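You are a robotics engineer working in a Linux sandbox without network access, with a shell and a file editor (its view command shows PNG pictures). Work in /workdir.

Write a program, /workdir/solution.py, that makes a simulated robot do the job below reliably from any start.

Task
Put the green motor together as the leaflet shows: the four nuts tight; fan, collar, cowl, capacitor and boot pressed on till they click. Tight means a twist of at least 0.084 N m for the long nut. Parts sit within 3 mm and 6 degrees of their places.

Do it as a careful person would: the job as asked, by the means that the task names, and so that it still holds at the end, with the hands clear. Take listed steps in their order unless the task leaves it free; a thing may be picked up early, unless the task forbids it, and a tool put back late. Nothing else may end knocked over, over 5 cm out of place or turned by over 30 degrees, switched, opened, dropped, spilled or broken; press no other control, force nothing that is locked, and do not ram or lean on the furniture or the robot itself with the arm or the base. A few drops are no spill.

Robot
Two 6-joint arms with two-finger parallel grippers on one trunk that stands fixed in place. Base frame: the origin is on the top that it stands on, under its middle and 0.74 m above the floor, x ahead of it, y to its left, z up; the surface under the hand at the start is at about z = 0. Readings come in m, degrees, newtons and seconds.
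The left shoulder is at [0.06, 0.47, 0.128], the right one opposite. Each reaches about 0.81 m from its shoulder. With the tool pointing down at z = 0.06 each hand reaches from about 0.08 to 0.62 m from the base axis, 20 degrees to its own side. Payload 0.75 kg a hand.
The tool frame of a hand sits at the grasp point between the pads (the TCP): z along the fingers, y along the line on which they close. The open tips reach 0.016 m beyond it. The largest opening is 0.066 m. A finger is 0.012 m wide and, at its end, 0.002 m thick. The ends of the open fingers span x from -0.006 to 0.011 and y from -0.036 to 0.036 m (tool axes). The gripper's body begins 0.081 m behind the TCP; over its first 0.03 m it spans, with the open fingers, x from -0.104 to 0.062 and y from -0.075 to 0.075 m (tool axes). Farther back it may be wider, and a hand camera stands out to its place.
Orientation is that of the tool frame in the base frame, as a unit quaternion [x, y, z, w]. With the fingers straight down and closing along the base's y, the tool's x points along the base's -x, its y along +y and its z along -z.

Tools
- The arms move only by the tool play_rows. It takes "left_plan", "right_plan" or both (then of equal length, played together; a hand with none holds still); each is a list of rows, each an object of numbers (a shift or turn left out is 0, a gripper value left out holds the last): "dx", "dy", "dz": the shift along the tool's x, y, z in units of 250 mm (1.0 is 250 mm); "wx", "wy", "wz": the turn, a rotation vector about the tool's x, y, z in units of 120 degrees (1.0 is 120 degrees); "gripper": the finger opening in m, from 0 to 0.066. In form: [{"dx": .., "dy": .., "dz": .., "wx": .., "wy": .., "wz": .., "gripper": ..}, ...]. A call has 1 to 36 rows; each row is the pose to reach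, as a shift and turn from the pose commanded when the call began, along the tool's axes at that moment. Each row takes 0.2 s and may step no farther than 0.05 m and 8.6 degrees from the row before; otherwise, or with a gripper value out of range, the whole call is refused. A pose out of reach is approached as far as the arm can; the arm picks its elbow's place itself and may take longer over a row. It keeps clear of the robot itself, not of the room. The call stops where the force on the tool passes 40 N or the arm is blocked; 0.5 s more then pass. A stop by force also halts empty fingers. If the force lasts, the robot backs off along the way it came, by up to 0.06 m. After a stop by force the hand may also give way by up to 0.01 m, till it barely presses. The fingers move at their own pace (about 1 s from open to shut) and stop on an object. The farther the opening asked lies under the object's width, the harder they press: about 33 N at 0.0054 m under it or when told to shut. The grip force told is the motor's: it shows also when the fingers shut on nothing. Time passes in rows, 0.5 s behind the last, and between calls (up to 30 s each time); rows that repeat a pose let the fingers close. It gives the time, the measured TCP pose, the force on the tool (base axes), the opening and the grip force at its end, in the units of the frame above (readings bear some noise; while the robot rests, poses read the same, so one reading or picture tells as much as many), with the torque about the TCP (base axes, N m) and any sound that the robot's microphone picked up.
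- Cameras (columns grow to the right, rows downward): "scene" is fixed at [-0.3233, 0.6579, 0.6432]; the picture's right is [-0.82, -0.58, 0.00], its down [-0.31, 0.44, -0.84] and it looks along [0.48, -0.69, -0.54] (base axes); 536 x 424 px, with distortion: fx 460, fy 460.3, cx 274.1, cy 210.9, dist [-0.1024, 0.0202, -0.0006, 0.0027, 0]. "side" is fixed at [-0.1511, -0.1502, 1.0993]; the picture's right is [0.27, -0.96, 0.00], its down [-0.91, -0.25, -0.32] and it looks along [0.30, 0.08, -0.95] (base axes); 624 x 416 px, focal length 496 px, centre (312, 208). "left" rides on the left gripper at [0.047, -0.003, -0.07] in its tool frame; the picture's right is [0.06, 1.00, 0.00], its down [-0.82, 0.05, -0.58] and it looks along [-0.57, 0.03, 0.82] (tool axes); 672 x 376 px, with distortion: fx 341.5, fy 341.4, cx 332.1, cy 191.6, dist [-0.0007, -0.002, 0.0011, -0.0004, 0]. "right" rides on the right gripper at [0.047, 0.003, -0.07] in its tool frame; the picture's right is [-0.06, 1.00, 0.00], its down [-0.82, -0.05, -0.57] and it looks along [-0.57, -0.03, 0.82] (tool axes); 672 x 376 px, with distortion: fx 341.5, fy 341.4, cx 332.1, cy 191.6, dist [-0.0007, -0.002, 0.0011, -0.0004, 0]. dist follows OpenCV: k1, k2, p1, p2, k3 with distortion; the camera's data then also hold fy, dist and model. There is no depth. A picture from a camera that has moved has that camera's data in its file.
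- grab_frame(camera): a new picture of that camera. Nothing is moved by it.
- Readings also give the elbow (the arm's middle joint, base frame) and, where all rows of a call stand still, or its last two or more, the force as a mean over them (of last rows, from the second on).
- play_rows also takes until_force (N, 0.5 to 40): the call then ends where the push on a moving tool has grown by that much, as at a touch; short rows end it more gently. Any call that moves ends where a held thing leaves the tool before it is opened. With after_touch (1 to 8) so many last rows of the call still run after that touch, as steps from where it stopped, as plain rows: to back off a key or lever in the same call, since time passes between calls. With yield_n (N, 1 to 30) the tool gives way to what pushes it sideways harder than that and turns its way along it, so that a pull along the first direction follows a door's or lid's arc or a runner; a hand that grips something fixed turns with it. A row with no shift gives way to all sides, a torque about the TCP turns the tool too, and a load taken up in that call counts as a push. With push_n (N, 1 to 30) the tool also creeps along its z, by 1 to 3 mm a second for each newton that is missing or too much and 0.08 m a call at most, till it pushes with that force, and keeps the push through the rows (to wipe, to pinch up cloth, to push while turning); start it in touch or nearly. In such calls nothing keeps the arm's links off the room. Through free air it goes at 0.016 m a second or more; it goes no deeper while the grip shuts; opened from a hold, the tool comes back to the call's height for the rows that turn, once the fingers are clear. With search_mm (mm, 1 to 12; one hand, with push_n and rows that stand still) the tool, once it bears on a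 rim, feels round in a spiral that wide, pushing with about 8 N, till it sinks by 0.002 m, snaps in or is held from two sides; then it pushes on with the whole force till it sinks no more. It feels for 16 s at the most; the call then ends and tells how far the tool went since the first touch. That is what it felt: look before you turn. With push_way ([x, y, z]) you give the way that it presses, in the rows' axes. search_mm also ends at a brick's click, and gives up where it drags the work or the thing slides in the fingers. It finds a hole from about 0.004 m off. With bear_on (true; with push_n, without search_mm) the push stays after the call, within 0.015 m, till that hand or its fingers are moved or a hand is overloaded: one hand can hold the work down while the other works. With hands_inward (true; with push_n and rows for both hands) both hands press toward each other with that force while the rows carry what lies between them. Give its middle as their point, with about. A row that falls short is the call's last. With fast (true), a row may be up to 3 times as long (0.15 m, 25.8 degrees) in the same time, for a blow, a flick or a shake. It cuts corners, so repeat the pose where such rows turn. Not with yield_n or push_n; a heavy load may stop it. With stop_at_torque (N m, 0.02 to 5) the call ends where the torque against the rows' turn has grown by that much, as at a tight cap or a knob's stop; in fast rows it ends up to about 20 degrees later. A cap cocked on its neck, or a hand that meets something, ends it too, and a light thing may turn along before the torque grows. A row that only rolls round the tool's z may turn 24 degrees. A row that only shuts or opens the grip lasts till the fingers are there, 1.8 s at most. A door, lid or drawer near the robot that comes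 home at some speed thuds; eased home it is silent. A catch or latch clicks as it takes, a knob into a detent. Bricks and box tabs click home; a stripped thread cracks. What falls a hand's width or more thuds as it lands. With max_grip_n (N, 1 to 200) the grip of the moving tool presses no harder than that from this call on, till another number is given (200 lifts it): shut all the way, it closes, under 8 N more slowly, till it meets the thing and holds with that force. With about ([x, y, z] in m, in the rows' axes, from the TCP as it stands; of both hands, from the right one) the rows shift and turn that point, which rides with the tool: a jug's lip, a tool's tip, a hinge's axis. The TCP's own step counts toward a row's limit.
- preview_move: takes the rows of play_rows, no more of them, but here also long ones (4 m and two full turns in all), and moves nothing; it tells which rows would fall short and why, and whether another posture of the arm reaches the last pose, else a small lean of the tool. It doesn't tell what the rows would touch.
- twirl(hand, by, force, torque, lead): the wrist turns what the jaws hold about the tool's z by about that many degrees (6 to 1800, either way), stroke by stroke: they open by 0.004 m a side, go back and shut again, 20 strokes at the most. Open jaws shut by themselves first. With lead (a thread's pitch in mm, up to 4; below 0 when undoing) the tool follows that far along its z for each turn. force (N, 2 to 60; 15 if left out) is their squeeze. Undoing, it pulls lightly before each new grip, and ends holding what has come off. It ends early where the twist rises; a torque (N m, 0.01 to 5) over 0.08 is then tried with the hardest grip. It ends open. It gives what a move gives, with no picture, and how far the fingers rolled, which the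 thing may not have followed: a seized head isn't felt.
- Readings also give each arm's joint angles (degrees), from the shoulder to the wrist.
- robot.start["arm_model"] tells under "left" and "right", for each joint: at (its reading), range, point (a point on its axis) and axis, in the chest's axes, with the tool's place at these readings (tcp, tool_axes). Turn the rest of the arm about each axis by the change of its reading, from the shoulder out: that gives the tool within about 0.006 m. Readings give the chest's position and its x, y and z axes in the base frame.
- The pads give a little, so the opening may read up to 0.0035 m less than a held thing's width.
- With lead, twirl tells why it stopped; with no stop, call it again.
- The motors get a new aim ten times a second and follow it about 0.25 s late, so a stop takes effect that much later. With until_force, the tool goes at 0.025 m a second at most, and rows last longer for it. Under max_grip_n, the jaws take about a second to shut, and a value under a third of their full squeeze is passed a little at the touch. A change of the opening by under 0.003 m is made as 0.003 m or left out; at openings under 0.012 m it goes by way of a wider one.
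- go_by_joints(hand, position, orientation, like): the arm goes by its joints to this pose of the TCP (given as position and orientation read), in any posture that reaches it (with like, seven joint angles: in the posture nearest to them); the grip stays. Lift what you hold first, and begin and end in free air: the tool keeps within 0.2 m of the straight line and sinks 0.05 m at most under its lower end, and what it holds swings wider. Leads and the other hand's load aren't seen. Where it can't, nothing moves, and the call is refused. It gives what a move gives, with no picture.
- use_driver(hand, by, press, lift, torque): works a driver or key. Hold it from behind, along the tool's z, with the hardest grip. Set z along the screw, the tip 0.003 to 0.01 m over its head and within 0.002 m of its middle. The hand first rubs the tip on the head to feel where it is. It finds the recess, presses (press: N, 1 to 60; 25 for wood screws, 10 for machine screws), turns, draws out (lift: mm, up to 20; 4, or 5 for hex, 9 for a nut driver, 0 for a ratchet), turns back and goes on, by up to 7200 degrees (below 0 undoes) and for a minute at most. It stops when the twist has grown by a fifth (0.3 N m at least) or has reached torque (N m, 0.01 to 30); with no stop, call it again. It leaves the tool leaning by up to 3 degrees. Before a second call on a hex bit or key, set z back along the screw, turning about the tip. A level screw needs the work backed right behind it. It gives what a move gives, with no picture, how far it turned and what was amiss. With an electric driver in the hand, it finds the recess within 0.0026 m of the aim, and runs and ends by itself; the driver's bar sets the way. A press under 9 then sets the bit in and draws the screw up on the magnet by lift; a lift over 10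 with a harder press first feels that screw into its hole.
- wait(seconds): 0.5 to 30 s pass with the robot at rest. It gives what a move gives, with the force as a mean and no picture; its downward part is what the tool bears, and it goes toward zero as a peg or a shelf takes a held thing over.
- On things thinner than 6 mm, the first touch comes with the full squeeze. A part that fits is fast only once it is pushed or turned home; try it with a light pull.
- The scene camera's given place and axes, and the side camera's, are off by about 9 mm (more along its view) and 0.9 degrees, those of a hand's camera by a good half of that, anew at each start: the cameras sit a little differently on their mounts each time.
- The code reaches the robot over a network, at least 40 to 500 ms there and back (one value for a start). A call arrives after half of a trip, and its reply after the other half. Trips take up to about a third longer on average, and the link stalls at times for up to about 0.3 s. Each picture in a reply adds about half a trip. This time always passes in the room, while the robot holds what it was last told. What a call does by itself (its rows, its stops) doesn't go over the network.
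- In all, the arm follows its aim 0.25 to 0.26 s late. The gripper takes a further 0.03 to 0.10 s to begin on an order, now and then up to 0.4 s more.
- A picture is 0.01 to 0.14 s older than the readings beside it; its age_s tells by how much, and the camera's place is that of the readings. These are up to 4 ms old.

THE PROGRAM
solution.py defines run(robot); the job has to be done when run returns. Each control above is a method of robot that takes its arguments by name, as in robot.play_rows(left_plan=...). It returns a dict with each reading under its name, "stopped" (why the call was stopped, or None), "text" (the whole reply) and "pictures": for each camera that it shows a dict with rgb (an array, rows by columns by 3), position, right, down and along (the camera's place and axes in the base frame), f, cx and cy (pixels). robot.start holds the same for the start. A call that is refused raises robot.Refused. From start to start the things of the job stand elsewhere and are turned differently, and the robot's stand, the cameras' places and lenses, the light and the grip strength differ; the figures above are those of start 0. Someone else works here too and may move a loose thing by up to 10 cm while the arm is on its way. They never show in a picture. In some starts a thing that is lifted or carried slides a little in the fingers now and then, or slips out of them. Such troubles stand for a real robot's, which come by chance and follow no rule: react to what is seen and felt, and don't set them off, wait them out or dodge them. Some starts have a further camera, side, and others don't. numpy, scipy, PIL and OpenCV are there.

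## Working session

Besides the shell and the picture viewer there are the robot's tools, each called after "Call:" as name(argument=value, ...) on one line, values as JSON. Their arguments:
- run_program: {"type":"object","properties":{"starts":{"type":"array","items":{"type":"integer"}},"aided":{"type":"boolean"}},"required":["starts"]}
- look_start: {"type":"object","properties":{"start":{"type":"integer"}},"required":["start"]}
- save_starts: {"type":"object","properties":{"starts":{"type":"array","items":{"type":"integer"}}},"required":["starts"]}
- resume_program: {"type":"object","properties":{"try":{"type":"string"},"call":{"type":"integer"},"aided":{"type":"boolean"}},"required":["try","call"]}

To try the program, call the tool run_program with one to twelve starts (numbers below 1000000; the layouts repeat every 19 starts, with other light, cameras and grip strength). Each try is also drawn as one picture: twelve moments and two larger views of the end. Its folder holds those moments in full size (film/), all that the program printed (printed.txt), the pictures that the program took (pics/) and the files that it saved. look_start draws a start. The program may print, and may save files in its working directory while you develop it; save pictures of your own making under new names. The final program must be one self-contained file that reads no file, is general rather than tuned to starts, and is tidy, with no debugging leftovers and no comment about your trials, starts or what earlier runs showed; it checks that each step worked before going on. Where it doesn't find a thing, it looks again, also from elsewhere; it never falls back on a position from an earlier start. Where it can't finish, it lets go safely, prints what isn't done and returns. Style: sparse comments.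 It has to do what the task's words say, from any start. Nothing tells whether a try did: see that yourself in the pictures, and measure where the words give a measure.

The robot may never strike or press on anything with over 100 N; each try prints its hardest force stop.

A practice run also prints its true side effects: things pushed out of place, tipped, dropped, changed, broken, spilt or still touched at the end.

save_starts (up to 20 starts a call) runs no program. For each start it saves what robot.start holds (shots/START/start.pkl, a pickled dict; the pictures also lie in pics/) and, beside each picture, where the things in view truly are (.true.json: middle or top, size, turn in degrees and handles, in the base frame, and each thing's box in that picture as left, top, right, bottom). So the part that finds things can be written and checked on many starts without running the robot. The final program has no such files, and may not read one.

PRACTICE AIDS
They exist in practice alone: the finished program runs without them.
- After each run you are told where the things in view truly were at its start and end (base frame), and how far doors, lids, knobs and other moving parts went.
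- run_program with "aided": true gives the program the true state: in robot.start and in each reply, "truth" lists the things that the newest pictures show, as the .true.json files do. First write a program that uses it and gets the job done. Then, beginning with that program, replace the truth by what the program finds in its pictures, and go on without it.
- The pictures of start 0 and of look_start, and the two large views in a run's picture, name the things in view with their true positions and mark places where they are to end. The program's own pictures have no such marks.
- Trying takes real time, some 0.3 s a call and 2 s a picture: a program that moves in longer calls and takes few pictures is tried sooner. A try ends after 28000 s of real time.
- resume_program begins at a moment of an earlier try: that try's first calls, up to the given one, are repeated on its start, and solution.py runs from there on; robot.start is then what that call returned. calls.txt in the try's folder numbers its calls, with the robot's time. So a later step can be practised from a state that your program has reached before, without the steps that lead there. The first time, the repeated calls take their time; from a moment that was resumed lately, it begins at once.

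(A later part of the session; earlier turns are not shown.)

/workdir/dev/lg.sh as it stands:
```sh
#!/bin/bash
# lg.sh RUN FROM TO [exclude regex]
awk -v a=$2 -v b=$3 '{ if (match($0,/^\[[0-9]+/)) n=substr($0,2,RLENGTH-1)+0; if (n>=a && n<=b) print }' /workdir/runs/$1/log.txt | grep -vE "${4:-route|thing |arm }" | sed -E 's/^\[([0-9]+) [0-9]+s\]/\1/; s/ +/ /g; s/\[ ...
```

Call:
run_program(starts=[100,101,102,103,104,105,106,107,108,109,110,111])

```text
start 100: the program ran to its end; ended at 1391 s after 854 calls; force stops 0; side effects: none; picture: runs/032_start100/film.png
truly, at the start (base frame, m): cleaned rotor middle [0.18, 0.155, 0.091], turned -90.0 degrees; white grease slinger middle [0.046, 0.09, 0.004], turned -101.0 degrees; sealed motor bearing middle [-0.008, 0.145, 0.004], turned -72.0 degrees; green end shield middle [0.167, 0.254, 0.012], turned -95.0 degrees; black dust seal middle [-0.025, -0.084, 0.004], turned -82.0 degrees; brass spacer middle [0.046, -0.126, 0.004], turned -56.0 degrees; long nut middle [0.047, 0.185, 0.007], turned -104.0 degrees; long nut middle [-0.042, 0.241, 0.007], turned -57.0 degrees; long nut middle [-0.077, 0.132, 0.007], turned -118.0 degrees; long nut middle [0.008, 0.247, 0.007], turned -63.0 degrees; yellow cooling fan middle [0.153, -0.151, 0.011], turned -91.0 degrees; red fan collar middle [0.007, -0.242, 0.005], turned -119.0 degrees; black fan cowl middle [0.211, -0.339, 0.034], turned -58.0 degrees; white motor capacitor middle [0.176, -0.227, 0.028], turned -103.0 degrees; blue capacitor boot middle [0.103, -0.236, 0.008], turned -60.0 degrees; stripped grey stator middle [0.51, 0.44, 0.024], turned -70.0 degrees
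truly, at the end (base frame, m): cleaned rotor middle [0.14, -0.02, 0.097], turned -100.0 degrees; sealed motor bearing middle [0.14, -0.02, 0.118], turned -31.0 degrees; green end shield middle [0.14, -0.02, 0.118], turned -90.0 degrees; black dust seal middle [0.14, -0.02, 0.134], turned 69.0 degrees; brass spacer middle [0.14, -0.02, 0.142], turned -67.0 degrees; long nut middle [0.18, 0.02, 0.122], turned -40.0 degrees; long nut middle [0.1, -0.06, 0.122], turned 38.0 degrees; long nut middle [0.18, -0.06, 0.122], turned -31.0 degrees; long nut middle [0.1, 0.02, 0.122], turned 15.0 degrees; yellow cooling fan middle [0.14, -0.02, 0.158], turned -88.0 degrees; red fan collar middle [0.14, -0.02, 0.173], turned -109.0 degrees; black fan cowl middle [0.14, -0.02, 0.149], turned -24.0 degrees; white motor capacitor middle [0.14, -0.094, 0.082], turned -83.0 degrees; blue capacitor boot middle [0.14, -0.094, 0.107], turned -55.0 degrees; winding wire coil middle [0.5, -0.4, 0.009], turned -70.0 degrees; stripped grey stator middle [0.51, 0.44, 0.024], turned -70.0 degrees
The motor is put together.

start 101: the program ran to its end; ended at 1825 s after 1290 calls; force stops 0; side effects: none; picture: runs/032_start101/film.png
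truly, at the start (base frame, m): cleaned rotor middle [0.23, 0.155, 0.091], turned -90.0 degrees; white grease slinger middle [0.086, 0.028, 0.004], turned -81.0 degrees; sealed motor bearing middle [0.178, 0.095, 0.004], turned -102.0 degrees; green end shield middle [0.202, 0.315, 0.012], turned -96.0 degrees; black dust seal middle [0.026, -0.167, 0.004], turned -130.0 degrees; brass spacer middle [0.135, -0.207, 0.004], turned -56.0 degrees; long nut middle [0.04, 0.087, 0.007], turned -77.0 degrees; long nut middle [0.056, 0.172, 0.007], turned -97.0 degrees; long nut middle [0.019, 0.173, 0.007], turned -126.0 degrees; long nut middle [0.102, 0.206, 0.007], turned -74.0 degrees; yellow cooling fan middle [0.264, -0.229, 0.011], turned -108.0 degrees; red fan collar middle [0.187, -0.215, 0.005], turned -79.0 degrees; black fan cowl middle [0.241, -0.36, 0.034], turned -53.0 degrees; white motor capacitor middle [0.124, -0.131, 0.028], turned -116.0 degrees; blue capacitor boot middle [0.139, -0.3, 0.008], turned -115.0 degrees; stripped grey stator middle [0.56, 0.44, 0.024], turned -70.0 degrees
truly, at the end (base frame, m): cleaned rotor middle [0.19, -0.02, 0.097], turned -110.0 degrees; white grease slinger middle [0.19, -0.021, 0.11], turned -63.0 degrees; sealed motor bearing middle [0.19, -0.02, 0.118], turned -45.0 degrees; green end shield middle [0.19, -0.02, 0.118], turned -90.0 degrees; black dust seal middle [0.19, -0.02, 0.134], turned -167.0 degrees; brass spacer middle [0.19, -0.02, 0.142], turned -37.0 degrees; long nut middle [0.15, 0.02, 0.122], turned 178.0 degrees; long nut middle [0.23, 0.02, 0.122], turned -99.0 degrees; long nut middle [0.15, -0.06, 0.122], turned -90.0 degrees; long nut middle [0.23, -0.06, 0.122], turned 98.0 degrees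; yellow cooling fan middle [0.19, -0.02, 0.158], turned -89.0 degrees; red fan collar middle [0.19, -0.02, 0.173], turned -71.0 degrees; black fan cowl middle [0.19, -0.02, 0.149], turned 174.0 degrees; white motor capacitor middle [0.19, -0.094, 0.082], turned -135.0 degrees; blue capacitor boot middle [0.19, -0.094, 0.107], turned -98.0 degrees; motor leaflet middle [0.436, -0.05, 0.133], turned -88.0 degrees
The motor is put together.

start 102: the program ran to its end; ended at 1646 s after 1020 calls; force stops 0; side effects: none; picture: runs/032_start102/film.png
truly, at the start (base frame, m): cleaned rotor middle [0.23, 0.105, 0.091], turned -90.0 degrees; white grease slinger middle [0.233, 0.032, 0.004], turned -103.0 degrees; sealed motor bearing middle [0.046, 0.085, 0.004], turned -62.0 degrees; green end shield middle [0.268, 0.221, 0.012], turned -63.0 degrees; black dust seal middle [0.064, -0.232, 0.004], turned -96.0 degrees; brass spacer middle [0.138, -0.289, 0.004], turned -67.0 degrees; long nut middle [0.173, 0.112, 0.007], turned -92.0 degrees; long nut middle [0.088, 0.134, 0.007], turned -94.0 degrees; long nut middle [0.1, 0.036, 0.007], turned -62.0 degrees; long nut middle [0.046, 0.248, 0.007], turned -104.0 degrees; yellow cooling fan middle [0.041, -0.149, 0.011], turned -114.0 degrees; red fan collar middle [0.032, -0.319, 0.005], turned -80.0 degrees; black fan cowl middle [0.257, -0.348, 0.034], turned -68.0 degrees; white motor capacitor middle [0.195, -0.187, 0.028], turned -125.0 degrees; blue capacitor boot middle [0.222, -0.248, 0.008], turned -91.0 degrees; motor leaflet middle [0.476, 0.021, 0.133], turned -82.0 degrees
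truly, at the end (base frame, m): cleaned rotor middle [0.19, -0.07, 0.097], turned -92.0 degrees; white grease slinger middle [0.19, -0.07, 0.11], turned -104.0 degrees; sealed motor bearing middle [0.19, -0.07, 0.118], turned -15.0 degrees; green end shield middle [0.19, -0.07, 0.118], turned -90.0 degrees; black dust seal middle [0.19, -0.07, 0.134], turned -133.0 degrees; brass spacer middle [0.19, -0.07, 0.142], turned -65.0 degrees; long nut middle [0.23, -0.03, 0.122], turned -120.0 degrees; long nut middle [0.15, -0.03, 0.122], turned -55.0 degrees; long nut middle [0.15, -0.11, 0.122], turned -13.0 degrees; long nut middle [0.23, -0.11, 0.122], turned 38.0 degrees; yellow cooling fan middle [0.19, -0.07, 0.158], turned -135.0 degrees; red fan collar middle [0.19, -0.07, 0.173], turned -77.0 degrees; black fan cowl middle [0.19, -0.07, 0.149], turned -34.0 degrees; white motor capacitor middle [0.19, -0.144, 0.082], turned -123.0 degrees; blue capacitor boot middle [0.19, -0.144, 0.107], turned -74.0 degrees; scrap tray middle [0.22, 0.6, 0.013], turned -90.0 degrees
The motor is put together.

start 103: the program ran to its end; ended at 1573 s after 875 calls; force stops 0; side effects: none; picture: runs/032_start103/film.png
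truly, at the start (base frame, m): cleaned rotor middle [0.18, 0.155, 0.091], turned -90.0 degrees; white grease slinger middle [0.095, 0.067, 0.004], turned -102.0 degrees; sealed motor bearing middle [-0.068, 0.114, 0.004], turned -71.0 degrees; green end shield middle [0.194, 0.283, 0.012], turned -94.0 degrees; black dust seal middle [0.004, -0.174, 0.004], turned -121.0 degrees; brass spacer middle [-0.046, -0.119, 0.004], turned -111.0 degrees; long nut middle [0.059, 0.208, 0.007], turned -76.0 degrees; long nut middle [0.062, 0.291, 0.007], turned -94.0 degrees; long nut middle [-0.03, 0.235, 0.007], turned -84.0 degrees; long nut middle [0.09, 0.34, 0.007], turned -114.0 degrees; yellow cooling fan middle [0.104, -0.193, 0.011], turned -76.0 degrees; red fan collar middle [0.019, -0.284, 0.005], turned -93.0 degrees; black fan cowl middle [0.291, -0.351, 0.034], turned -118.0 degrees; white motor capacitor middle [0.247, -0.109, 0.028], turned -73.0 degrees; blue capacitor boot middle [0.107, -0.324, 0.008], turned -128.0 degrees; winding wire coil middle [0.5, -0.4, 0.009], turned -70.0 degrees
truly, at the end (base frame, m): cleaned rotor middle [0.14, -0.02, 0.097], turned -99.0 degrees; white grease slinger middle [0.14, -0.02, 0.11], turned -93.0 degrees; sealed motor bearing middle [0.14, -0.02, 0.118], turned -46.0 degrees; green end shield middle [0.14, -0.02, 0.118], turned -90.0 degrees; black dust seal middle [0.14, -0.02, 0.134], turned -133.0 degrees; brass spacer middle [0.14, -0.02, 0.142], turned 165.0 degrees; long nut middle [0.1, -0.06, 0.122], turned -21.0 degrees; long nut middle [0.1, 0.02, 0.122], turned -53.0 degrees; long nut middle [0.18, 0.02, 0.122], turned 19.0 degrees; long nut middle [0.18, -0.06, 0.122], turned -144.0 degrees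; yellow cooling fan middle [0.14, -0.02, 0.158], turned -77.0 degrees; red fan collar middle [0.14, -0.02, 0.173], turned -114.0 degrees; black fan cowl middle [0.14, -0.02, 0.149], turned -63.0 degrees; white motor capacitor middle [0.14, -0.094, 0.082], turned -62.0 degrees; blue capacitor boot middle [0.14, -0.094, 0.107], turned -109.0 degrees; winding wire coil middle [0.5, -0.4, 0.009], turned -70.0 degrees
The motor is put together.

start 104: the program ran to its end; ended at 1534 s after 867 calls; force stops 0; side effects: none; picture: runs/032_start104/film.png
truly, at the start (base frame, m): cleaned rotor middle [0.18, 0.155, 0.091], turned -90.0 degrees; white grease slinger middle [0.2, 0.068, 0.004], turned -100.0 degrees; sealed motor bearing middle [0.135, 0.103, 0.004], turned -84.0 degrees; green end shield middle [0.159, 0.262, 0.012], turned -124.0 degrees; black dust seal middle [-0.024, -0.075, 0.004], turned -67.0 degrees; long nut middle [0.074, 0.098, 0.007], turned -64.0 degrees; long nut middle [-0.028, 0.164, 0.007], turned -60.0 degrees; long nut middle [-0.005, 0.13, 0.007], turned -103.0 degrees; long nut middle [0.067, 0.308, 0.007], turned -77.0 degrees; yellow cooling fan middle [0.133, -0.156, 0.011], turned -64.0 degrees; red fan collar middle [0.054, -0.206, 0.005], turned -57.0 degrees; black fan cowl middle [0.214, -0.313, 0.034], turned -67.0 degrees; white motor capacitor middle [0.243, -0.172, 0.028], turned -83.0 degrees; blue capacitor boot middle [0.001, -0.26, 0.008], turned -81.0 degrees; stripped grey stator middle [0.51, 0.44, 0.024], turned -70.0 degrees; winding wire coil middle [0.5, -0.4, 0.009], turned -70.0 degrees
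truly, at the end (base frame, m): cleaned rotor middle [0.14, -0.02, 0.097], turned -98.0 degrees; white grease slinger middle [0.14, -0.019, 0.11], turned -112.0 degrees; sealed motor bearing middle [0.14, -0.02, 0.118], turned -38.0 degrees; green end shield middle [0.14, -0.02, 0.118], turned 179.0 degrees; black dust seal middle [0.14, -0.02, 0.134], turned 1.0 degrees; long nut middle [0.1, -0.06, 0.122], turned -22.0 degrees; long nut middle [0.1, 0.02, 0.122], turned 8.0 degrees; long nut middle [0.18, 0.02, 0.122], turned 52.0 degrees; long nut middle [0.18, -0.06, 0.122], turned -42.0 degrees; yellow cooling fan middle [0.14, -0.02, 0.158], turned -62.0 degrees; red fan collar middle [0.14, -0.02, 0.173], turned -69.0 degrees; black fan cowl middle [0.14, -0.02, 0.149], turned -73.0 degrees; white motor capacitor middle [0.14, -0.094, 0.082], turned -53.0 degrees; blue capacitor boot middle [0.14, -0.094, 0.107], turned -83.0 degrees; motor leaflet middle [0.407, 0.092, 0.133], turned -95.0 degrees; winding wire coil middle [0.5, -0.4, 0.009], turned -70.0 degrees
The motor is put together.

start 105: the program ran to its end; ended at 1800 s after 1065 calls; force stops 0; side effects: none; picture: runs/032_start105/film.png
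truly, at the start (base frame, m): cleaned rotor middle [0.23, 0.105, 0.091], turned -90.0 degrees; white grease slinger middle [0.171, 0.098, 0.004], turned -102.0 degrees; sealed motor bearing middle [0.109, -0.009, 0.004], turned -121.0 degrees; green end shield middle [0.219, 0.274, 0.012], turned -79.0 degrees; black dust seal middle [0.046, -0.109, 0.004], turned -53.0 degrees; brass spacer middle [-0.004, -0.231, 0.004], turned -92.0 degrees; long nut middle [0.035, 0.114, 0.007], turned -119.0 degrees; long nut middle [0.001, 0.161, 0.007], turned -117.0 degrees; long nut middle [0.144, 0.147, 0.007], turned -123.0 degrees; long nut middle [0.001, 0.255, 0.007], turned -71.0 degrees; yellow cooling fan middle [0.217, -0.244, 0.011], turned -79.0 degrees; red fan collar middle [0.007, -0.322, 0.005], turned -70.0 degrees; black fan cowl middle [0.306, -0.397, 0.034], turned -80.0 degrees; white motor capacitor middle [0.125, -0.187, 0.028], turned -60.0 degrees; blue capacitor boot middle [0.172, -0.331, 0.008], turned -61.0 degrees; motor leaflet middle [0.498, -0.151, 0.133], turned -92.0 degrees
truly, at the end (base frame, m): cleaned rotor middle [0.19, -0.07, 0.097], turned -92.0 degrees; white grease slinger middle [0.19, -0.069, 0.11], turned -23.0 degrees; sealed motor bearing middle [0.19, -0.07, 0.118], turned -108.0 degrees; green end shield middle [0.19, -0.07, 0.118], turned -90.0 degrees; black dust seal middle [0.19, -0.07, 0.134], turned -36.0 degrees; long nut middle [0.23, -0.11, 0.122], turned -91.0 degrees; long nut middle [0.15, -0.11, 0.122], turned -13.0 degrees; long nut middle [0.15, -0.03, 0.122], turned 179.0 degrees; long nut middle [0.23, -0.03, 0.122], turned -20.0 degrees; yellow cooling fan middle [0.19, -0.07, 0.158], turned -52.0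 degrees; black fan cowl middle [0.19, -0.07, 0.149], turned -39.0 degrees; white motor capacitor middle [0.19, -0.144, 0.082], turned -78.0 degrees; blue capacitor boot middle [0.19, -0.144, 0.107], turned -22.0 degrees; motor leaflet middle [0.498, -0.151, 0.133], turned -92.0 degrees; scrap tray middle [0.22, 0.6, 0.013], turned -90.0 degrees; rusty seal middle [0.09, 0.59, 0.009], turned -90.0 degrees
The motor is put together.

start 106: the program ran to its end; ended at 1608 s after 1111 calls; force stops 1, the hardest at 40 N; side effects: none; picture: runs/032_start106/film.png
truly, at the start (base frame, m): cleaned rotor middle [0.18, 0.155, 0.091], turned -90.0 degrees; white grease slinger middle [0.022, 0.137, 0.004], turned -82.0 degrees; sealed motor bearing middle [-0.059, 0.143, 0.004], turned -118.0 degrees; green end shield middle [0.293, 0.247, 0.012], turned -100.0 degrees; black dust seal middle [-0.071, -0.07, 0.004], turned -57.0 degrees; brass spacer middle [0.096, -0.234, 0.004], turned -94.0 degrees; long nut middle [-0.034, 0.268, 0.007], turned -70.0 degrees; long nut middle [0.138, 0.232, 0.007], turned -70.0 degrees; long nut middle [0.119, 0.326, 0.007], turned -51.0 degrees; yellow cooling fan middle [0.018, -0.11, 0.011], turned -63.0 degrees; red fan collar middle [-0.074, -0.256, 0.005], turned -69.0 degrees; black fan cowl middle [0.204, -0.323, 0.034], turned -74.0 degrees; white motor capacitor middle [0.237, -0.133, 0.028], turned -98.0 degrees; blue capacitor boot middle [0.219, -0.205, 0.008], turned -120.0 degrees; stripped grey stator middle [0.51, 0.44, 0.024], turned -70.0 degrees; winding wire coil middle [0.5, -0.4, 0.009], turned -70.0 degrees
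truly, at the end (base frame, m): cleaned rotor middle [0.14, -0.02, 0.097], turned -95.0 degrees; white grease slinger middle [0.14, -0.02, 0.11], turned -107.0 degrees; sealed motor bearing middle [0.14, -0.02, 0.118], turned -89.0 degrees; green end shield middle [0.14, -0.02, 0.118], turned -180.0 degrees; black dust seal middle [0.14, -0.02, 0.134], turned 165.0 degrees; long nut middle [0.1, 0.02, 0.122], turned -71.0 degrees; long nut middle [0.1, -0.06, 0.122], turned -30.0 degrees; long nut middle [0.18, 0.02, 0.122], turned 9.0 degrees; long nut middle [0.18, -0.06, 0.122], turned -11.0 degrees; yellow cooling fan middle [0.14, -0.02, 0.158], turned -99.0 degrees; red fan collar middle [0.14, -0.02, 0.173], turned -107.0 degrees; black fan cowl middle [0.14, -0.02, 0.149], turned -42.0 degrees; white motor capacitor middle [0.14, -0.094, 0.082], turned -68.0 degrees; blue capacitor boot middle [0.14, -0.094, 0.107], turned -104.0 degrees; winding wire coil middle [0.5, -0.4, 0.009], turned -70.0 degrees; stripped grey stator middle [0.51, 0.44, 0.024], turned -70.0 degrees
The motor is put together.

start 107: the program ran to its end; ended at 1394 s after 1135 calls; force stops 0; side effects: none; picture: runs/032_start107/film.png
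truly, at the start (base frame, m): cleaned rotor middle [0.18, 0.155, 0.091], turned -90.0 degrees; white grease slinger middle [0.095, 0.072, 0.004], turned -105.0 degrees; sealed motor bearing middle [0.038, 0.093, 0.004], turned -99.0 degrees; green end shield middle [0.178, 0.283, 0.012], turned -103.0 degrees; black dust seal middle [-0.052, -0.091, 0.004], turned -81.0 degrees; brass spacer middle [-0.012, -0.108, 0.004], turned -76.0 degrees; long nut middle [0.08, 0.234, 0.007], turned -91.0 degrees; long nut middle [0.079, 0.313, 0.007], turned -69.0 degrees; long nut middle [-0.07, 0.167, 0.007], turned -57.0 degrees; long nut middle [0.023, 0.187, 0.007], turned -69.0 degrees; yellow cooling fan middle [0.194, -0.149, 0.011], turned -79.0 degrees; red fan collar middle [0.022, -0.342, 0.005], turned -122.0 degrees; black fan cowl middle [0.302, -0.263, 0.034], turned -92.0 degrees; white motor capacitor middle [0.1, -0.119, 0.028], turned -74.0 degrees; blue capacitor boot middle [0.124, -0.258, 0.008], turned -92.0 degrees; motor leaflet middle [0.413, 0.107, 0.133], turned -79.0 degrees
truly, at the end (base frame, m): cleaned rotor middle [0.14, -0.02, 0.097], turned -99.0 degrees; white grease slinger middle [0.14, -0.02, 0.11], turned -103.0 degrees; sealed motor bearing middle [0.14, -0.02, 0.118], turned -107.0 degrees; green end shield middle [0.14, -0.02, 0.118], turned -90.0 degrees; black dust seal middle [0.14, -0.02, 0.134], turned 93.0 degrees; brass spacer middle [0.14, -0.02, 0.142], turned 116.0 degrees; long nut middle [0.18, 0.02, 0.122], turned -60.0 degrees; long nut middle [0.18, -0.06, 0.122], turned -92.0 degrees; long nut middle [0.1, 0.02, 0.122], turned 0.0 degrees; long nut middle [0.1, -0.06, 0.122], turned -22.0 degrees; yellow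 cooling fan middle [0.14, -0.02, 0.158], turned 78.0 degrees; red fan collar middle [0.14, -0.02, 0.173], turned -46.0 degrees; black fan cowl middle [0.14, -0.02, 0.149], turned -51.0 degrees; white motor capacitor middle [0.14, -0.094, 0.082], turned -61.0 degrees; blue capacitor boot middle [0.14, -0.094, 0.107], turned -76.0 degrees; motor leaflet middle [0.413, 0.107, 0.133], turned -79.0 degrees
The motor is put together.

start 108: the program ran to its end; ended at 1588 s after 882 calls; force stops 0; side effects: none; picture: runs/032_start108/film.png
truly, at the start (base frame, m): cleaned rotor middle [0.18, 0.155, 0.091], turned -90.0 degrees; white grease slinger middle [0.098, 0.148, 0.004], turned -126.0 degrees; sealed motor bearing middle [-0.017, 0.143, 0.004], turned -55.0 degrees; green end shield middle [0.199, 0.322, 0.012], turned -85.0 degrees; black dust seal middle [0.106, -0.261, 0.004], turned -95.0 degrees; brass spacer middle [-0.048, -0.131, 0.004], turned -57.0 degrees; long nut middle [0.025, 0.169, 0.007], turned -113.0 degrees; long nut middle [0.19, 0.225, 0.007], turned -71.0 degrees; long nut middle [0.105, 0.272, 0.007], turned -68.0 degrees; long nut middle [0.029, 0.249, 0.007], turned -121.0 degrees; yellow cooling fan middle [0.079, -0.153, 0.011], turned -70.0 degrees; red fan collar middle [-0.045, -0.288, 0.005], turned -122.0 degrees; black fan cowl middle [0.223, -0.376, 0.034], turned -73.0 degrees; white motor capacitor middle [0.181, -0.147, 0.028], turned -105.0 degrees; blue capacitor boot middle [0.009, -0.253, 0.008], turned -99.0 degrees; stripped grey stator middle [0.51, 0.44, 0.024], turned -70.0 degrees
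truly, at the end (base frame, m): cleaned rotor middle [0.14, -0.02, 0.097], turned -100.0 degrees; white grease slinger middle [0.14, -0.019, 0.11], turned -45.0 degrees; sealed motor bearing middle [0.14, -0.02, 0.118], turned -9.0 degrees; green end shield middle [0.14, -0.02, 0.118], turned -90.0 degrees; black dust seal middle [0.14, -0.02, 0.134], turned -72.0 degrees; brass spacer middle [0.14, -0.02, 0.142], turned -126.0 degrees; long nut middle [0.18, 0.02, 0.122], turned -49.0 degrees; long nut middle [0.18, -0.06, 0.122], turned -22.0 degrees; long nut middle [0.1, 0.02, 0.122], turned 8.0 degrees; long nut middle [0.1, -0.06, 0.122], turned -80.0 degrees; yellow cooling fan middle [0.14, -0.02, 0.158], turned -106.0 degrees; red fan collar middle [0.14, -0.02, 0.173], turned -153.0 degrees; black fan cowl middle [0.14, -0.02, 0.149], turned -25.0 degrees; white motor capacitor middle [0.14, -0.094, 0.082], turned -92.0 degrees; blue capacitor boot middle [0.14, -0.094, 0.107], turned -92.0 degrees; stripped grey stator middle [0.51, 0.44, 0.024], turned -70.0 degrees
The motor is put together.

start 109: the program ran to its end; ended at 1449 s after 927 calls; force stops 0; side effects: none; picture: runs/032_start109/film.png
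truly, at the start (base frame, m): cleaned rotor middle [0.18, 0.155, 0.091], turned -90.0 degrees; white grease slinger middle [0.047, 0.105, 0.004], turned -70.0 degrees; sealed motor bearing middle [-0.053, 0.078, 0.004], turned -80.0 degrees; green end shield middle [0.194, 0.26, 0.012], turned -89.0 degrees; black dust seal middle [-0.004, -0.108, 0.004], turned -87.0 degrees; brass spacer middle [-0.07, -0.236, 0.004], turned -73.0 degrees; long nut middle [0.12, 0.091, 0.007], turned -74.0 degrees; long nut middle [0.031, 0.176, 0.007], turned -122.0 degrees; long nut middle [-0.041, 0.141, 0.007], turned -87.0 degrees; long nut middle [0.011, 0.255, 0.007], turned -92.0 degrees; yellow cooling fan middle [0.12, -0.192, 0.011], turned -70.0 degrees; black fan cowl middle [0.311, -0.332, 0.034], turned -80.0 degrees; white motor capacitor middle [0.203, -0.146, 0.028], turned -93.0 degrees; blue capacitor boot middle [0.179, -0.286, 0.008], turned -120.0 degrees; motor leaflet middle [0.418, 0.097, 0.133], turned -81.0 degrees; winding wire coil middle [0.5, -0.4, 0.009], turned -70.0 degrees
truly, at the end (base frame, m): cleaned rotor middle [0.14, -0.02, 0.097], turned -99.0 degrees; white grease slinger middle [0.14, -0.019, 0.11], turned -111.0 degrees; sealed motor bearing middle [0.14, -0.02, 0.118], turned 172.0 degrees; green end shield middle [0.14, -0.02, 0.118], turned -90.0 degrees; black dust seal middle [0.14, -0.02, 0.134], turned 90.0 degrees; long nut middle [0.18, -0.06, 0.122], turned -82.0 degrees; long nut middle [0.1, 0.02, 0.122], turned -59.0 degrees; long nut middle [0.1, -0.06, 0.122], turned 31.0 degrees; long nut middle [0.18, 0.02, 0.122], turned 10.0 degrees; yellow cooling fan middle [0.14, -0.02, 0.158], turned -73.0 degrees;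 red fan collar middle [0.14, -0.02, 0.173], turned -99.0 degrees; black fan cowl middle [0.14, -0.02, 0.149], turned -34.0 degrees; white motor capacitor middle [0.14, -0.094, 0.082], turned -72.0 degrees; blue capacitor boot middle [0.14, -0.094, 0.107], turned -94.0 degrees; motor leaflet middle [0.418, 0.097, 0.133], turned -81.0 degrees; winding wire coil middle [0.5, -0.4, 0.009], turned -70.0 degrees
The motor is put together.

start 110: the program ran to its end; ended at 1537 s after 992 calls; force stops 0; side effects: none; picture: runs/032_start110/film.png
truly, at the start (base frame, m): cleaned rotor middle [0.23, 0.105, 0.091], turned -90.0 degrees; white grease slinger middle [0.105, 0.054, 0.004], turned -102.0 degrees; sealed motor bearing middle [-0.012, 0.092, 0.004], turned -88.0 degrees; green end shield middle [0.21, 0.266, 0.012], turned -54.0 degrees; black dust seal middle [0.06, -0.167, 0.004], turned -79.0 degrees; brass spacer middle [-0.002, -0.273, 0.004], turned -58.0 degrees; long nut middle [0.003, 0.168, 0.007], turned -91.0 degrees; long nut middle [0.028, 0.108, 0.007], turned -94.0 degrees; long nut middle [0.052, 0.188, 0.007], turned -77.0 degrees; long nut middle [0.118, 0.293, 0.007], turned -67.0 degrees; yellow cooling fan middle [0.207, -0.283, 0.011], turned -100.0 degrees; red fan collar middle [0.109, -0.334, 0.005], turned -113.0 degrees; black fan cowl middle [0.343, -0.33, 0.034], turned -65.0 degrees; white motor capacitor middle [0.287, -0.218, 0.028], turned -58.0 degrees; blue capacitor boot middle [0.227, -0.394, 0.008], turned -92.0 degrees; motor leaflet middle [0.461, 0.064, 0.133], turned -103.0 degrees
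truly, at the end (base frame, m): cleaned rotor middle [0.19, -0.07, 0.097], turned -91.0 degrees; white grease slinger middle [0.19, -0.07, 0.11], turned -83.0 degrees; sealed motor bearing middle [0.19, -0.07, 0.118], turned -142.0 degrees; green end shield middle [0.189, -0.07, 0.118], turned -90.0 degrees; black dust seal middle [0.19, -0.07, 0.134], turned -80.0 degrees; long nut middle [0.15, -0.11, 0.122], turned 7.0 degrees; long nut middle [0.23, -0.11, 0.122], turned 98.0 degrees; long nut middle [0.15, -0.03, 0.122], turned 2.0 degrees; yellow cooling fan middle [0.19, -0.07, 0.158], turned -83.0 degrees; black fan cowl middle [0.189, -0.07, 0.149], turned -20.0 degrees; white motor capacitor middle [0.19, -0.144, 0.082], turned -17.0 degrees; blue capacitor boot middle [0.19, -0.144, 0.107], turned -27.0 degrees; scrap tray middle [0.22, 0.6, 0.013], turned -90.0 degrees; motor leaflet middle [0.461, 0.064, 0.133], turned -103.0 degrees; rusty seal middle [0.09, 0.59, 0.009], turned -90.0 degrees; stripped grey stator middle [0.56, 0.39, 0.024], turned -70.0 degrees
The motor is put together.

start 111: the program ran to its end; ended at 1219 s after 772 calls; force stops 0; side effects: none; picture: runs/032_start111/film.png
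truly, at the start (base frame, m): cleaned rotor middle [0.18, 0.155, 0.091], turned -90.0 degrees; white grease slinger middle [0.124, 0.13, 0.004], turned -101.0 degrees; sealed motor bearing middle [-0.056, 0.087, 0.004], turned -105.0 degrees; green end shield middle [0.249, 0.272, 0.012], turned -102.0 degrees; black dust seal middle [-0.04, -0.155, 0.004], turned -83.0 degrees; brass spacer middle [0.002, -0.22, 0.004], turned -91.0 degrees; long nut middle [0.012, 0.142, 0.007], turned -80.0 degrees; long nut middle [-0.042, 0.266, 0.007], turned -98.0 degrees; long nut middle [0.061, 0.226, 0.007], turned -56.0 degrees; long nut middle [0.049, 0.309, 0.007], turned -121.0 degrees; yellow cooling fan middle [0.084, -0.159, 0.011], turned -104.0 degrees; red fan collar middle [-0.049, -0.21, 0.005], turned -100.0 degrees; black fan cowl middle [0.194, -0.325, 0.034], turned -100.0 degrees; white motor capacitor middle [0.236, -0.085, 0.028], turned -86.0 degrees; blue capacitor boot middle [0.098, -0.246, 0.008], turned -105.0 degrees; stripped grey stator middle [0.51, 0.44, 0.024], turned -70.0 degrees
truly, at the end (base frame, m): cleaned rotor middle [0.14, -0.02, 0.097], turned -98.0 degrees; sealed motor bearing middle [0.14, -0.02, 0.118], turned 140.0 degrees; green end shield middle [0.14, -0.02, 0.118], turned -90.0 degrees; black dust seal middle [0.14, -0.02, 0.134], turned -104.0 degrees; brass spacer middle [0.14, -0.02, 0.142], turned -112.0 degrees; long nut middle [0.1, -0.06, 0.122], turned -80.0 degrees; long nut middle [0.1, 0.02, 0.122], turned -37.0 degrees; long nut middle [0.18, 0.02, 0.122], turned -2.0 degrees; long nut middle [0.18, -0.06, 0.122], turned -91.0 degrees; yellow cooling fan middle [0.14, -0.02, 0.158], turned -145.0 degrees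; red fan collar middle [0.14, -0.02, 0.173], turned -131.0 degrees; black fan cowl middle [0.14, -0.02, 0.149], turned -75.0 degrees; white motor capacitor middle [0.14, -0.094, 0.082], turned -94.0 degrees; blue capacitor boot middle [0.14, -0.094, 0.107], turned -99.0 degrees; motor leaflet middle [0.391, -0.066, 0.133], turned -97.0 degrees; winding wire coil middle [0.5, -0.4, 0.009], turned -70.0 degrees
The motor is put together.
```

```bash
cd /workdir; cat dev/sm.py; python dev/sm.py 032 | cut -c1-700
```

```text
"""sm.py RUNPREFIX: one block per run with troubles and oddities."""
import sys,glob,re
for d in sorted(glob.glob('/workdir/runs/%s*'%sys.argv[1]),key=lambda d:(d.split('_start')[0],int(d.split('start')[-1]))):
    try: L=open(d+'/log.txt').read().splitlines()
    except OSError: continue
    out=[];last=None
    for l in L:
        m=re.match(r'\[(\d+) \d+s\] (.*)',l)
        if not m: continue
        n,t=m.groups(); w=t.split()
        if t.startswith('TROUBLE'): s='!'+t[8:].replace('the ','')
        elif "torque grew" in t: continue
        elif t.startswith('stopped'): s='STOP '+re.sub(r'\s+',' ',t[8:70])
        elif t.startswith(('relay','drag','REFUSED','Traceback')): s=t[:5].upper()
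        elif t.startswith('reply') and ('thud' in t or 'pop' in t or 'crack' in t): s=re.search(r"'heard': '([^']*)'",t).group(1)
        elif t.startswith('reply') and 'snap' in t: s='snap'
        elif t.startswith('push') and last=='snap': out[-1]='snap@'+w[1]; last=None; continue
        elif t.startswith('END'): s=l
        else: continue
        if s!=last: out.append(n+':'+s if s!='snap' and not t.startswith('END') else s)
        last=s
    print(d.split('/')[-1],' | '.join(out))
032_start100 snap@25 | snap@20 | snap@20 | snap@29 | snap@29 | [854 1391s] END cpu 202 real 4820
032_start101 291:DRAG  | 436:RELAY | 467:thud | 467:STOP left stopped in row 14 (left hand): the held thing left the to | 467:!nut has slipped out of fingers  | 727:RELAY | 847:STOP right stopped in row 1 (right hand): the held thing left the t | snap@25 | snap@25 | 1053:!cowl is not in fingers as it should be  | snap@29 | snap@25 | snap@20 | [1290 1825s] END cpu 300 real 5736
032_start102 283:RELAY | snap@25 | snap@29 | snap@25 | snap@29 | snap@25 | [1020 1646s] END cpu 211 real 5283
032_start103 120:STOP left stopped in row 8 (left hand): the held thing left the too | 120:!bearing has slipped out of fingers  | 439:RELAY | snap@14 | snap@29 | snap@29 | snap@25 | snap@20 | [875 1573s] END cpu 173 real 5056
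032_start104 276:STOP right stopped in row 6 (right hand): the held thing left the t | 276:!nut has slipped out of fingers  | snap@20 | snap@25 | snap@25 | snap@29 | snap@25 | [867 1534s] END cpu 214 real 4906
032_start105 192:DRAG  | 301:STOP left stopped in row 7 (left hand): the held thing left the too | 301:!nut has slipped out of fingers  | 384:!nut is not as it had been  | 405:RELAY | 682:STOP right stopped in row 1 (right hand): the held thing left the t | snap@14 | snap@14 | 908:STOP right stopped in row 6 (right hand): the held thing left the t | 908:!cowl has slipped out of fingers  | snap@29 | snap@20 | snap@25 | [1065 1800s] END cpu 264 real 5528
032_start106 214:!slinger has slipped out of fingers  | 665:STOP right stopped in row 1 (right hand): the held thing left the t | 825:STOP right stopped in row 5 (right hand): the held thing left the t | 825:!fan has slipped out of fingers  | 846:!fan is not as it had been  | snap@20 | snap | 958:STOP right stopped in row 3 (right hand): the force on the tool pas | snap@29 | snap@25 | snap@14 | [1111 1608s] END cpu 180 real 5220
032_start107 560:RELAY | snap@25 | snap@29 | snap@20 | snap@29 | snap@14 | [1135 1394s] END cpu 195 real 4936
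032_start108 65:!slinger was not where it had been  | 491:!dust seal has slipped out of fingers  | 511:STOP right stopped in row 1 (right hand): the held thing left the t | snap@20 | snap@14 | snap@25 | snap@33 | snap@29 | [882 1588s] END cpu 183 real 5246
032_start109 136:!slinger is not as it had been  | 429:RELAY | snap@20 | snap@25 | snap@25 | snap@29 | snap@20 | [927 1449s] END cpu 200 real 4868
032_start110 280:STOP right stopped in row 6 (right hand): the held thing left the t | 280:!nut has slipped out of fingers  | 302:RELAY | 581:STOP right stopped in row 1 (right hand): the held thing left the t | snap@29 | snap@14 | snap@29 | snap@20 | snap@20 | [992 1537s] END cpu 268 real 4920
032_start111 snap@29 | snap@29 | snap@25 | snap@20 | snap@20 | [772 1219s] END cpu 164 real 4283
```

```bash
cd /workdir; ls runs/032_start110 | head -50 | tr '\n' ' '; ls runs/032_start110/film; for d in runs/032_start1*; do echo -n "$d: "; grep -E "tighten" $d/log.txt | awk '{if ($4>0.17) printf "%s ", $4}'; echo; done
```

```text
calls.txt film film.png log.txt o pics printed.txt rec000.pkl rec001.pkl rec002.pkl rec003.pkl rec004.pkl rec005.pkl solution.py state_bearing_100.pkl state_boot_939.pkl state_capacitor_893.pkl state_collar_734.pkl state_cowl_843.pkl state_dustseal_571.pkl state_endshield_134.pkl state_fan_675.pkl state_gatebearing_126.pkl state_gateboot_966.pkl state_gatecapacitor_914.pkl state_gatecollar_816.pkl state_gatecowl_861.pkl state_gatecowl_867.pkl state_gatedustseal_609.pkl state_gateendshield_163.pkl state_gateendshield_172.pkl state_gatefan_704.pkl state_gatenut_216.pkl state_gatenut_346.pkl state_gatenut_419.pkl state_gatenut_526.pkl state_gaterotor_50.pkl state_gateslinger_92.pkl state_gatespacer_667.pkl state_nut_180.pkl state_nut_264.pkl state_nut_285.pkl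 state_nut_391.pkl state_nut_467.pkl state_pressboot_973.pkl state_presscapacitor_922.pkl state_presscollar_823.pkl state_presscowl_874.pkl state_pressdustseal_615.pkl state_pressfan_712.pkl 00_0s.png
01_40s.png
02_112s.png
03_162s.png
04_245s.png
05_341s.png
06_540s.png
07_741s.png
08_963s.png
09_1128s.png
10_1319s.png
11_1537s.png
runs/032_start100: 0.26 0.24 0.2 0.19 0.24 0.23 0.21 0.19 0.19 
runs/032_start101: 0.21 0.23 0.22 0.2 0.28 0.28 0.2 0.2 
runs/032_start102: 0.22 0.2 0.21 0.23 0.18 0.21 0.19 0.19 
runs/032_start103: 0.22 0.24 0.18 0.23 0.21 0.18 0.21 0.21 0.22 
runs/032_start104: 0.2 0.19 0.23 0.21 0.2 0.19 0.2 0.18 
runs/032_start105: 0.23 0.21 0.21 0.27 0.25 0.27 0.28 0.21 0.22 
runs/032_start106: 0.18 0.24 0.21 0.2 0.27 0.28 0.19 0.2 
runs/032_start107: 0.21 0.23 0.19 0.22 0.26 0.27 0.19 0.21 
runs/032_start108: 0.2 0.19 0.21 0.21 0.19 0.21 0.21 0.18 
runs/032_start109: 0.22 0.22 0.18 0.18 0.22 0.24 0.18 0.24 
runs/032_start110: 0.22 0.24 0.21 0.19 0.23 0.26 0.19 0.18 
runs/032_start111: 0.2 0.22 0.18 0.22 0.25 0.26 0.19 0.19 
```

View /workdir/runs/032_start110/film.png

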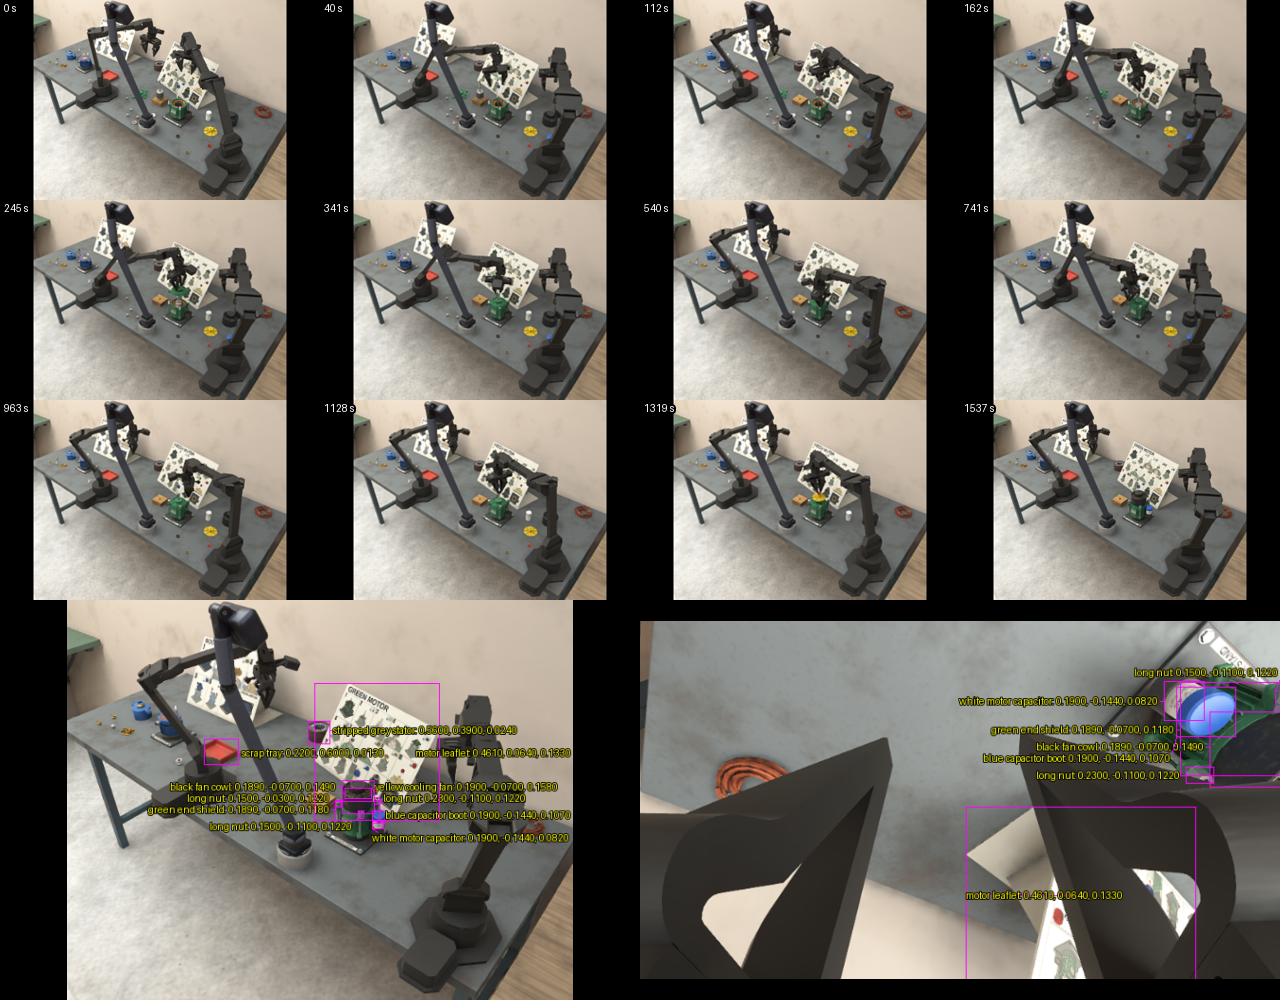

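```bash
cd /workdir; grep -E "checked" runs/032_start110/log.txt | cut -c1-150; bash dev/lg.sh 032_start106 800 975 "settle|view|route|feel|leeway" 170 | head -120
```

```text
[58 131s] checked rotor 0.79 1.0 [ 0.01  0.26  0.34  0.07 -0.16 -0.01]
[100 180s] checked slinger 0.83 1.0 [ 0.22  0.2   0.33 -0.48  0.34 19.7 ]
[134 221s] checked bearing 0.9 1.0 [  0.07   0.05  -0.23   0.12   0.29 -49.95]
[180 271s] checked end shield 0.71 1.0 [-0.28  0.49  0.17 -0.26  0.19  0.14]
[264 430s] checked nut 0.88 1.0 [ 0.32  0.12 -0.48 -0.3   0.41 -0.83]
[391 634s] checked nut 0.93 1.0 [ 0.05  0.27 -0.14 -0.27 -0.3   7.29]
[467 830s] checked nut 0.85 1.0 [ -0.02   0.01   0.12  -0.43  -0.03 121.44]
[571 1072s] checked nut 0.84 1.0 [ -0.06   0.06   0.     0.06  -0.41 -81.4 ]
[615 1132s] checked dust seal None None [ -0.06  -0.03  50.85   0.    -0.   -29.66]
[633 1156s] checked dust seal 0.75 0.98 [ -0.12   0.29   0.06  -0.2    0.11 -29.66]
[675 1203s] checked spacer 0.86 1.0 [  0.02   0.05   0.08   0.41  -0.15 -40.27]
[712 1242s] checked fan 0.76 0.88 [-0.11 -0.02  0.94 -0.04 -0.29 19.82]
[734 1269s] checked fan 0.87 0.94 [-0.06  0.16 -0.18 -0.14 -0.05 19.82]
[823 1324s] checked collar 0.79 0.98 [ 0.13  0.4   1.11 -0.44 -0.03  1.51]
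[843 1347s] checked collar 0.8 0.96 [ 0.05  0.46 -0.3  -0.75 -0.03  1.54]
[874 1396s] checked cowl 0.75 0.49 [-0.72  0.19  1.18 -0.06 -0.02 50.05]
[893 1421s] checked cowl 0.72 0.61 [-0.37  0.31 -0.28  0.16 -0.22 50.06]
[922 1453s] checked capacitor 0.95 1.0 [-0.04 -0.18  5.68 -0.58  0.5  39.88]
[939 1480s] checked capacitor 0.93 1.0 [ 0.01  0.    0.24 -0.03  0.3  39.87]
[973 1512s] checked boot 0.89 1.0 [ 0.07  0.11  1.06 -0.11  0.23 70.48]
[991 1534s] checked boot 0.89 1.0 [-0.3  -0.2  -0.77 -0.01 -0.2  70.49]
814 plan fan right 4.71 [9.43 -112.29 -0.04] tilt 19.91 [106.11 5.75 127.15 -26.09 36.83 69.41]
822 closed fan 20.4 32.7 [7.22 1.17 27.86]
824 deliver 1.4 30 [80.53 3.36 89.29 -0.49 65.91 0.1]
825 reply play_rows {'stopped': 'stopped in row 5 (right hand): the held thing left the tool; the commanded pose is now the measured one'}
825 stopped right stopped in row 5 (right hand): the held thing left the tool; the commanded pose is now the measured one []
825 TROUBLE the fan has slipped out of the fingers 
830 ===== fan cpu 132 real 4053
830 seek ['fan'] right [106.15 -191.99 215.] 2364.61
832 wide fan 0.11 0.65 0.91 [-27.33 14.89 0.34 0.6 0.32 -0.22]
832 found fan Kind [32.77 -114.94 0.] 0.03 0.91 0.94
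843 plan fan right 3.01 [33.03 -115.25 0.06] tilt 19.97 [92.13 1.76 132.53 6.06 25.98 -13.46]
846 wide fan 0.03 0.02 0.1 [4.8 3.1 -1.14 -0.53 -0.15 0.18]
846 found fan Kind [-61.79 -142.96 0.] 0.08 0.74 0.71
846 TROUBLE the fan is not as it had been 
847 ===== fan cpu 138 real 4119
856 plan fan right 1.86 [-61.03 -142.66 -0.02] tilt 10.01 [109.9 4.93 125.98 -0.25 39.06 -0.34]
864 closed fan 20.7 33.1 [6.06 1.35 27.08]
866 deliver 1.36 330 [80.57 11.33 77.05 -0.43 81.17 -0.06]
877 ===== gate fan cpu 142 real 4214
878 gate 179.0 foot 176.69 off [0.19 0.21 -0.26] [-0.8 -5. 3.2]
879 wiggled 0.5 [132.59 -19.64 198.81] [0. -1.1 -0.1]
881 near 151.8 [-0.3 4.5 0.8]
882 seat 147.91 [-1.5 -3.4 3.6]
886 checked fan 0.75 0.82 [-0.11 0.07 0.96 -0.06 0.33 -29.85]
886 ===== press fan cpu 143 real 4314
896 touch 146.93 14.7 [0.42 2.01 -6.08] [0.4 -4.4 3.2]
897 push 14 146.58 [0.8 2.55 -6.44] [0.8 0.6 17.]
898 reply play_rows {'heard': 'snap'}
898 push 20 145.69 [0.41 2.01 -7.31] [-0.1 0.8 20.9]
899 push 25 145.57 [0.17 2. -7.43] [0.6 -0.9 24.7]
905 checked fan 0.86 0.92 [-0.02 -0.21 0.04 -0.03 0.12 -29.85]
905 ===== collar cpu 145 real 4387
911 plan collar right 3.03 [-83.31 -257.95 0.03] tilt 0.01 [123.67 -2.78 138.1 -0.31 44.73 3.9]
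920 closed collar 15.6 33.4 [2.88 -0.34 18.93]
922 deliver 2.24 320 [80.55 19.36 66.13 -0.41 94.45 0.79]
938 ===== gate collar cpu 149 real 4489
939 gate 179.0 foot 176.08 off [0.01 0.9 -0.22] [-1. -4.2 2.9]
941 seat 176.04 [-0.9 -6.8 9.6]
945 along collar 0.68 171.92 0.57 172.85
945 checked collar 0.57 0.97 [0.02 0.01 3.42 0. -0. -39.08]
945 ===== press collar cpu 151 real 4529
955 touch 174.76 12.6 [0.15 1.18 -3.78] [-0.7 -3.8 8.3]
956 push 14 174.31 [-0.09 0.88 -4.22] [-0.3 0.6 16.3]
957 push 20 173.45 [-0.27 0.58 -5.07] [-0.1 -2.1 19.1]
958 reply play_rows {'stopped': 'stopped in row 3 (right hand): the force on the tool passed its limit at 40 N (the readings are from after the stop); the commanded pose 
958 stopped right stopped in row 3 (right hand): the force on the tool passed its limit at 40 N (the readings are from after the stop); the commanded pose is now the meas
958 push 25 167.95 [-0.8 -0.16 -10.52] [-0.3 -0.7 3.1]
963 checked collar 0.84 0.92 [0.09 0.03 -0.88 -0.54 -0.32 -39.1]
963 ===== cowl cpu 153 real 4601
966 plan cowl right 0.73 [195.25 -326.68 -0.04] tilt 0.07 [45.47 -21.14 143.29 -0.03 57.66 2.17]
974 closed cowl 42.6 32.9 [2.98 -0.89 69.52]
```

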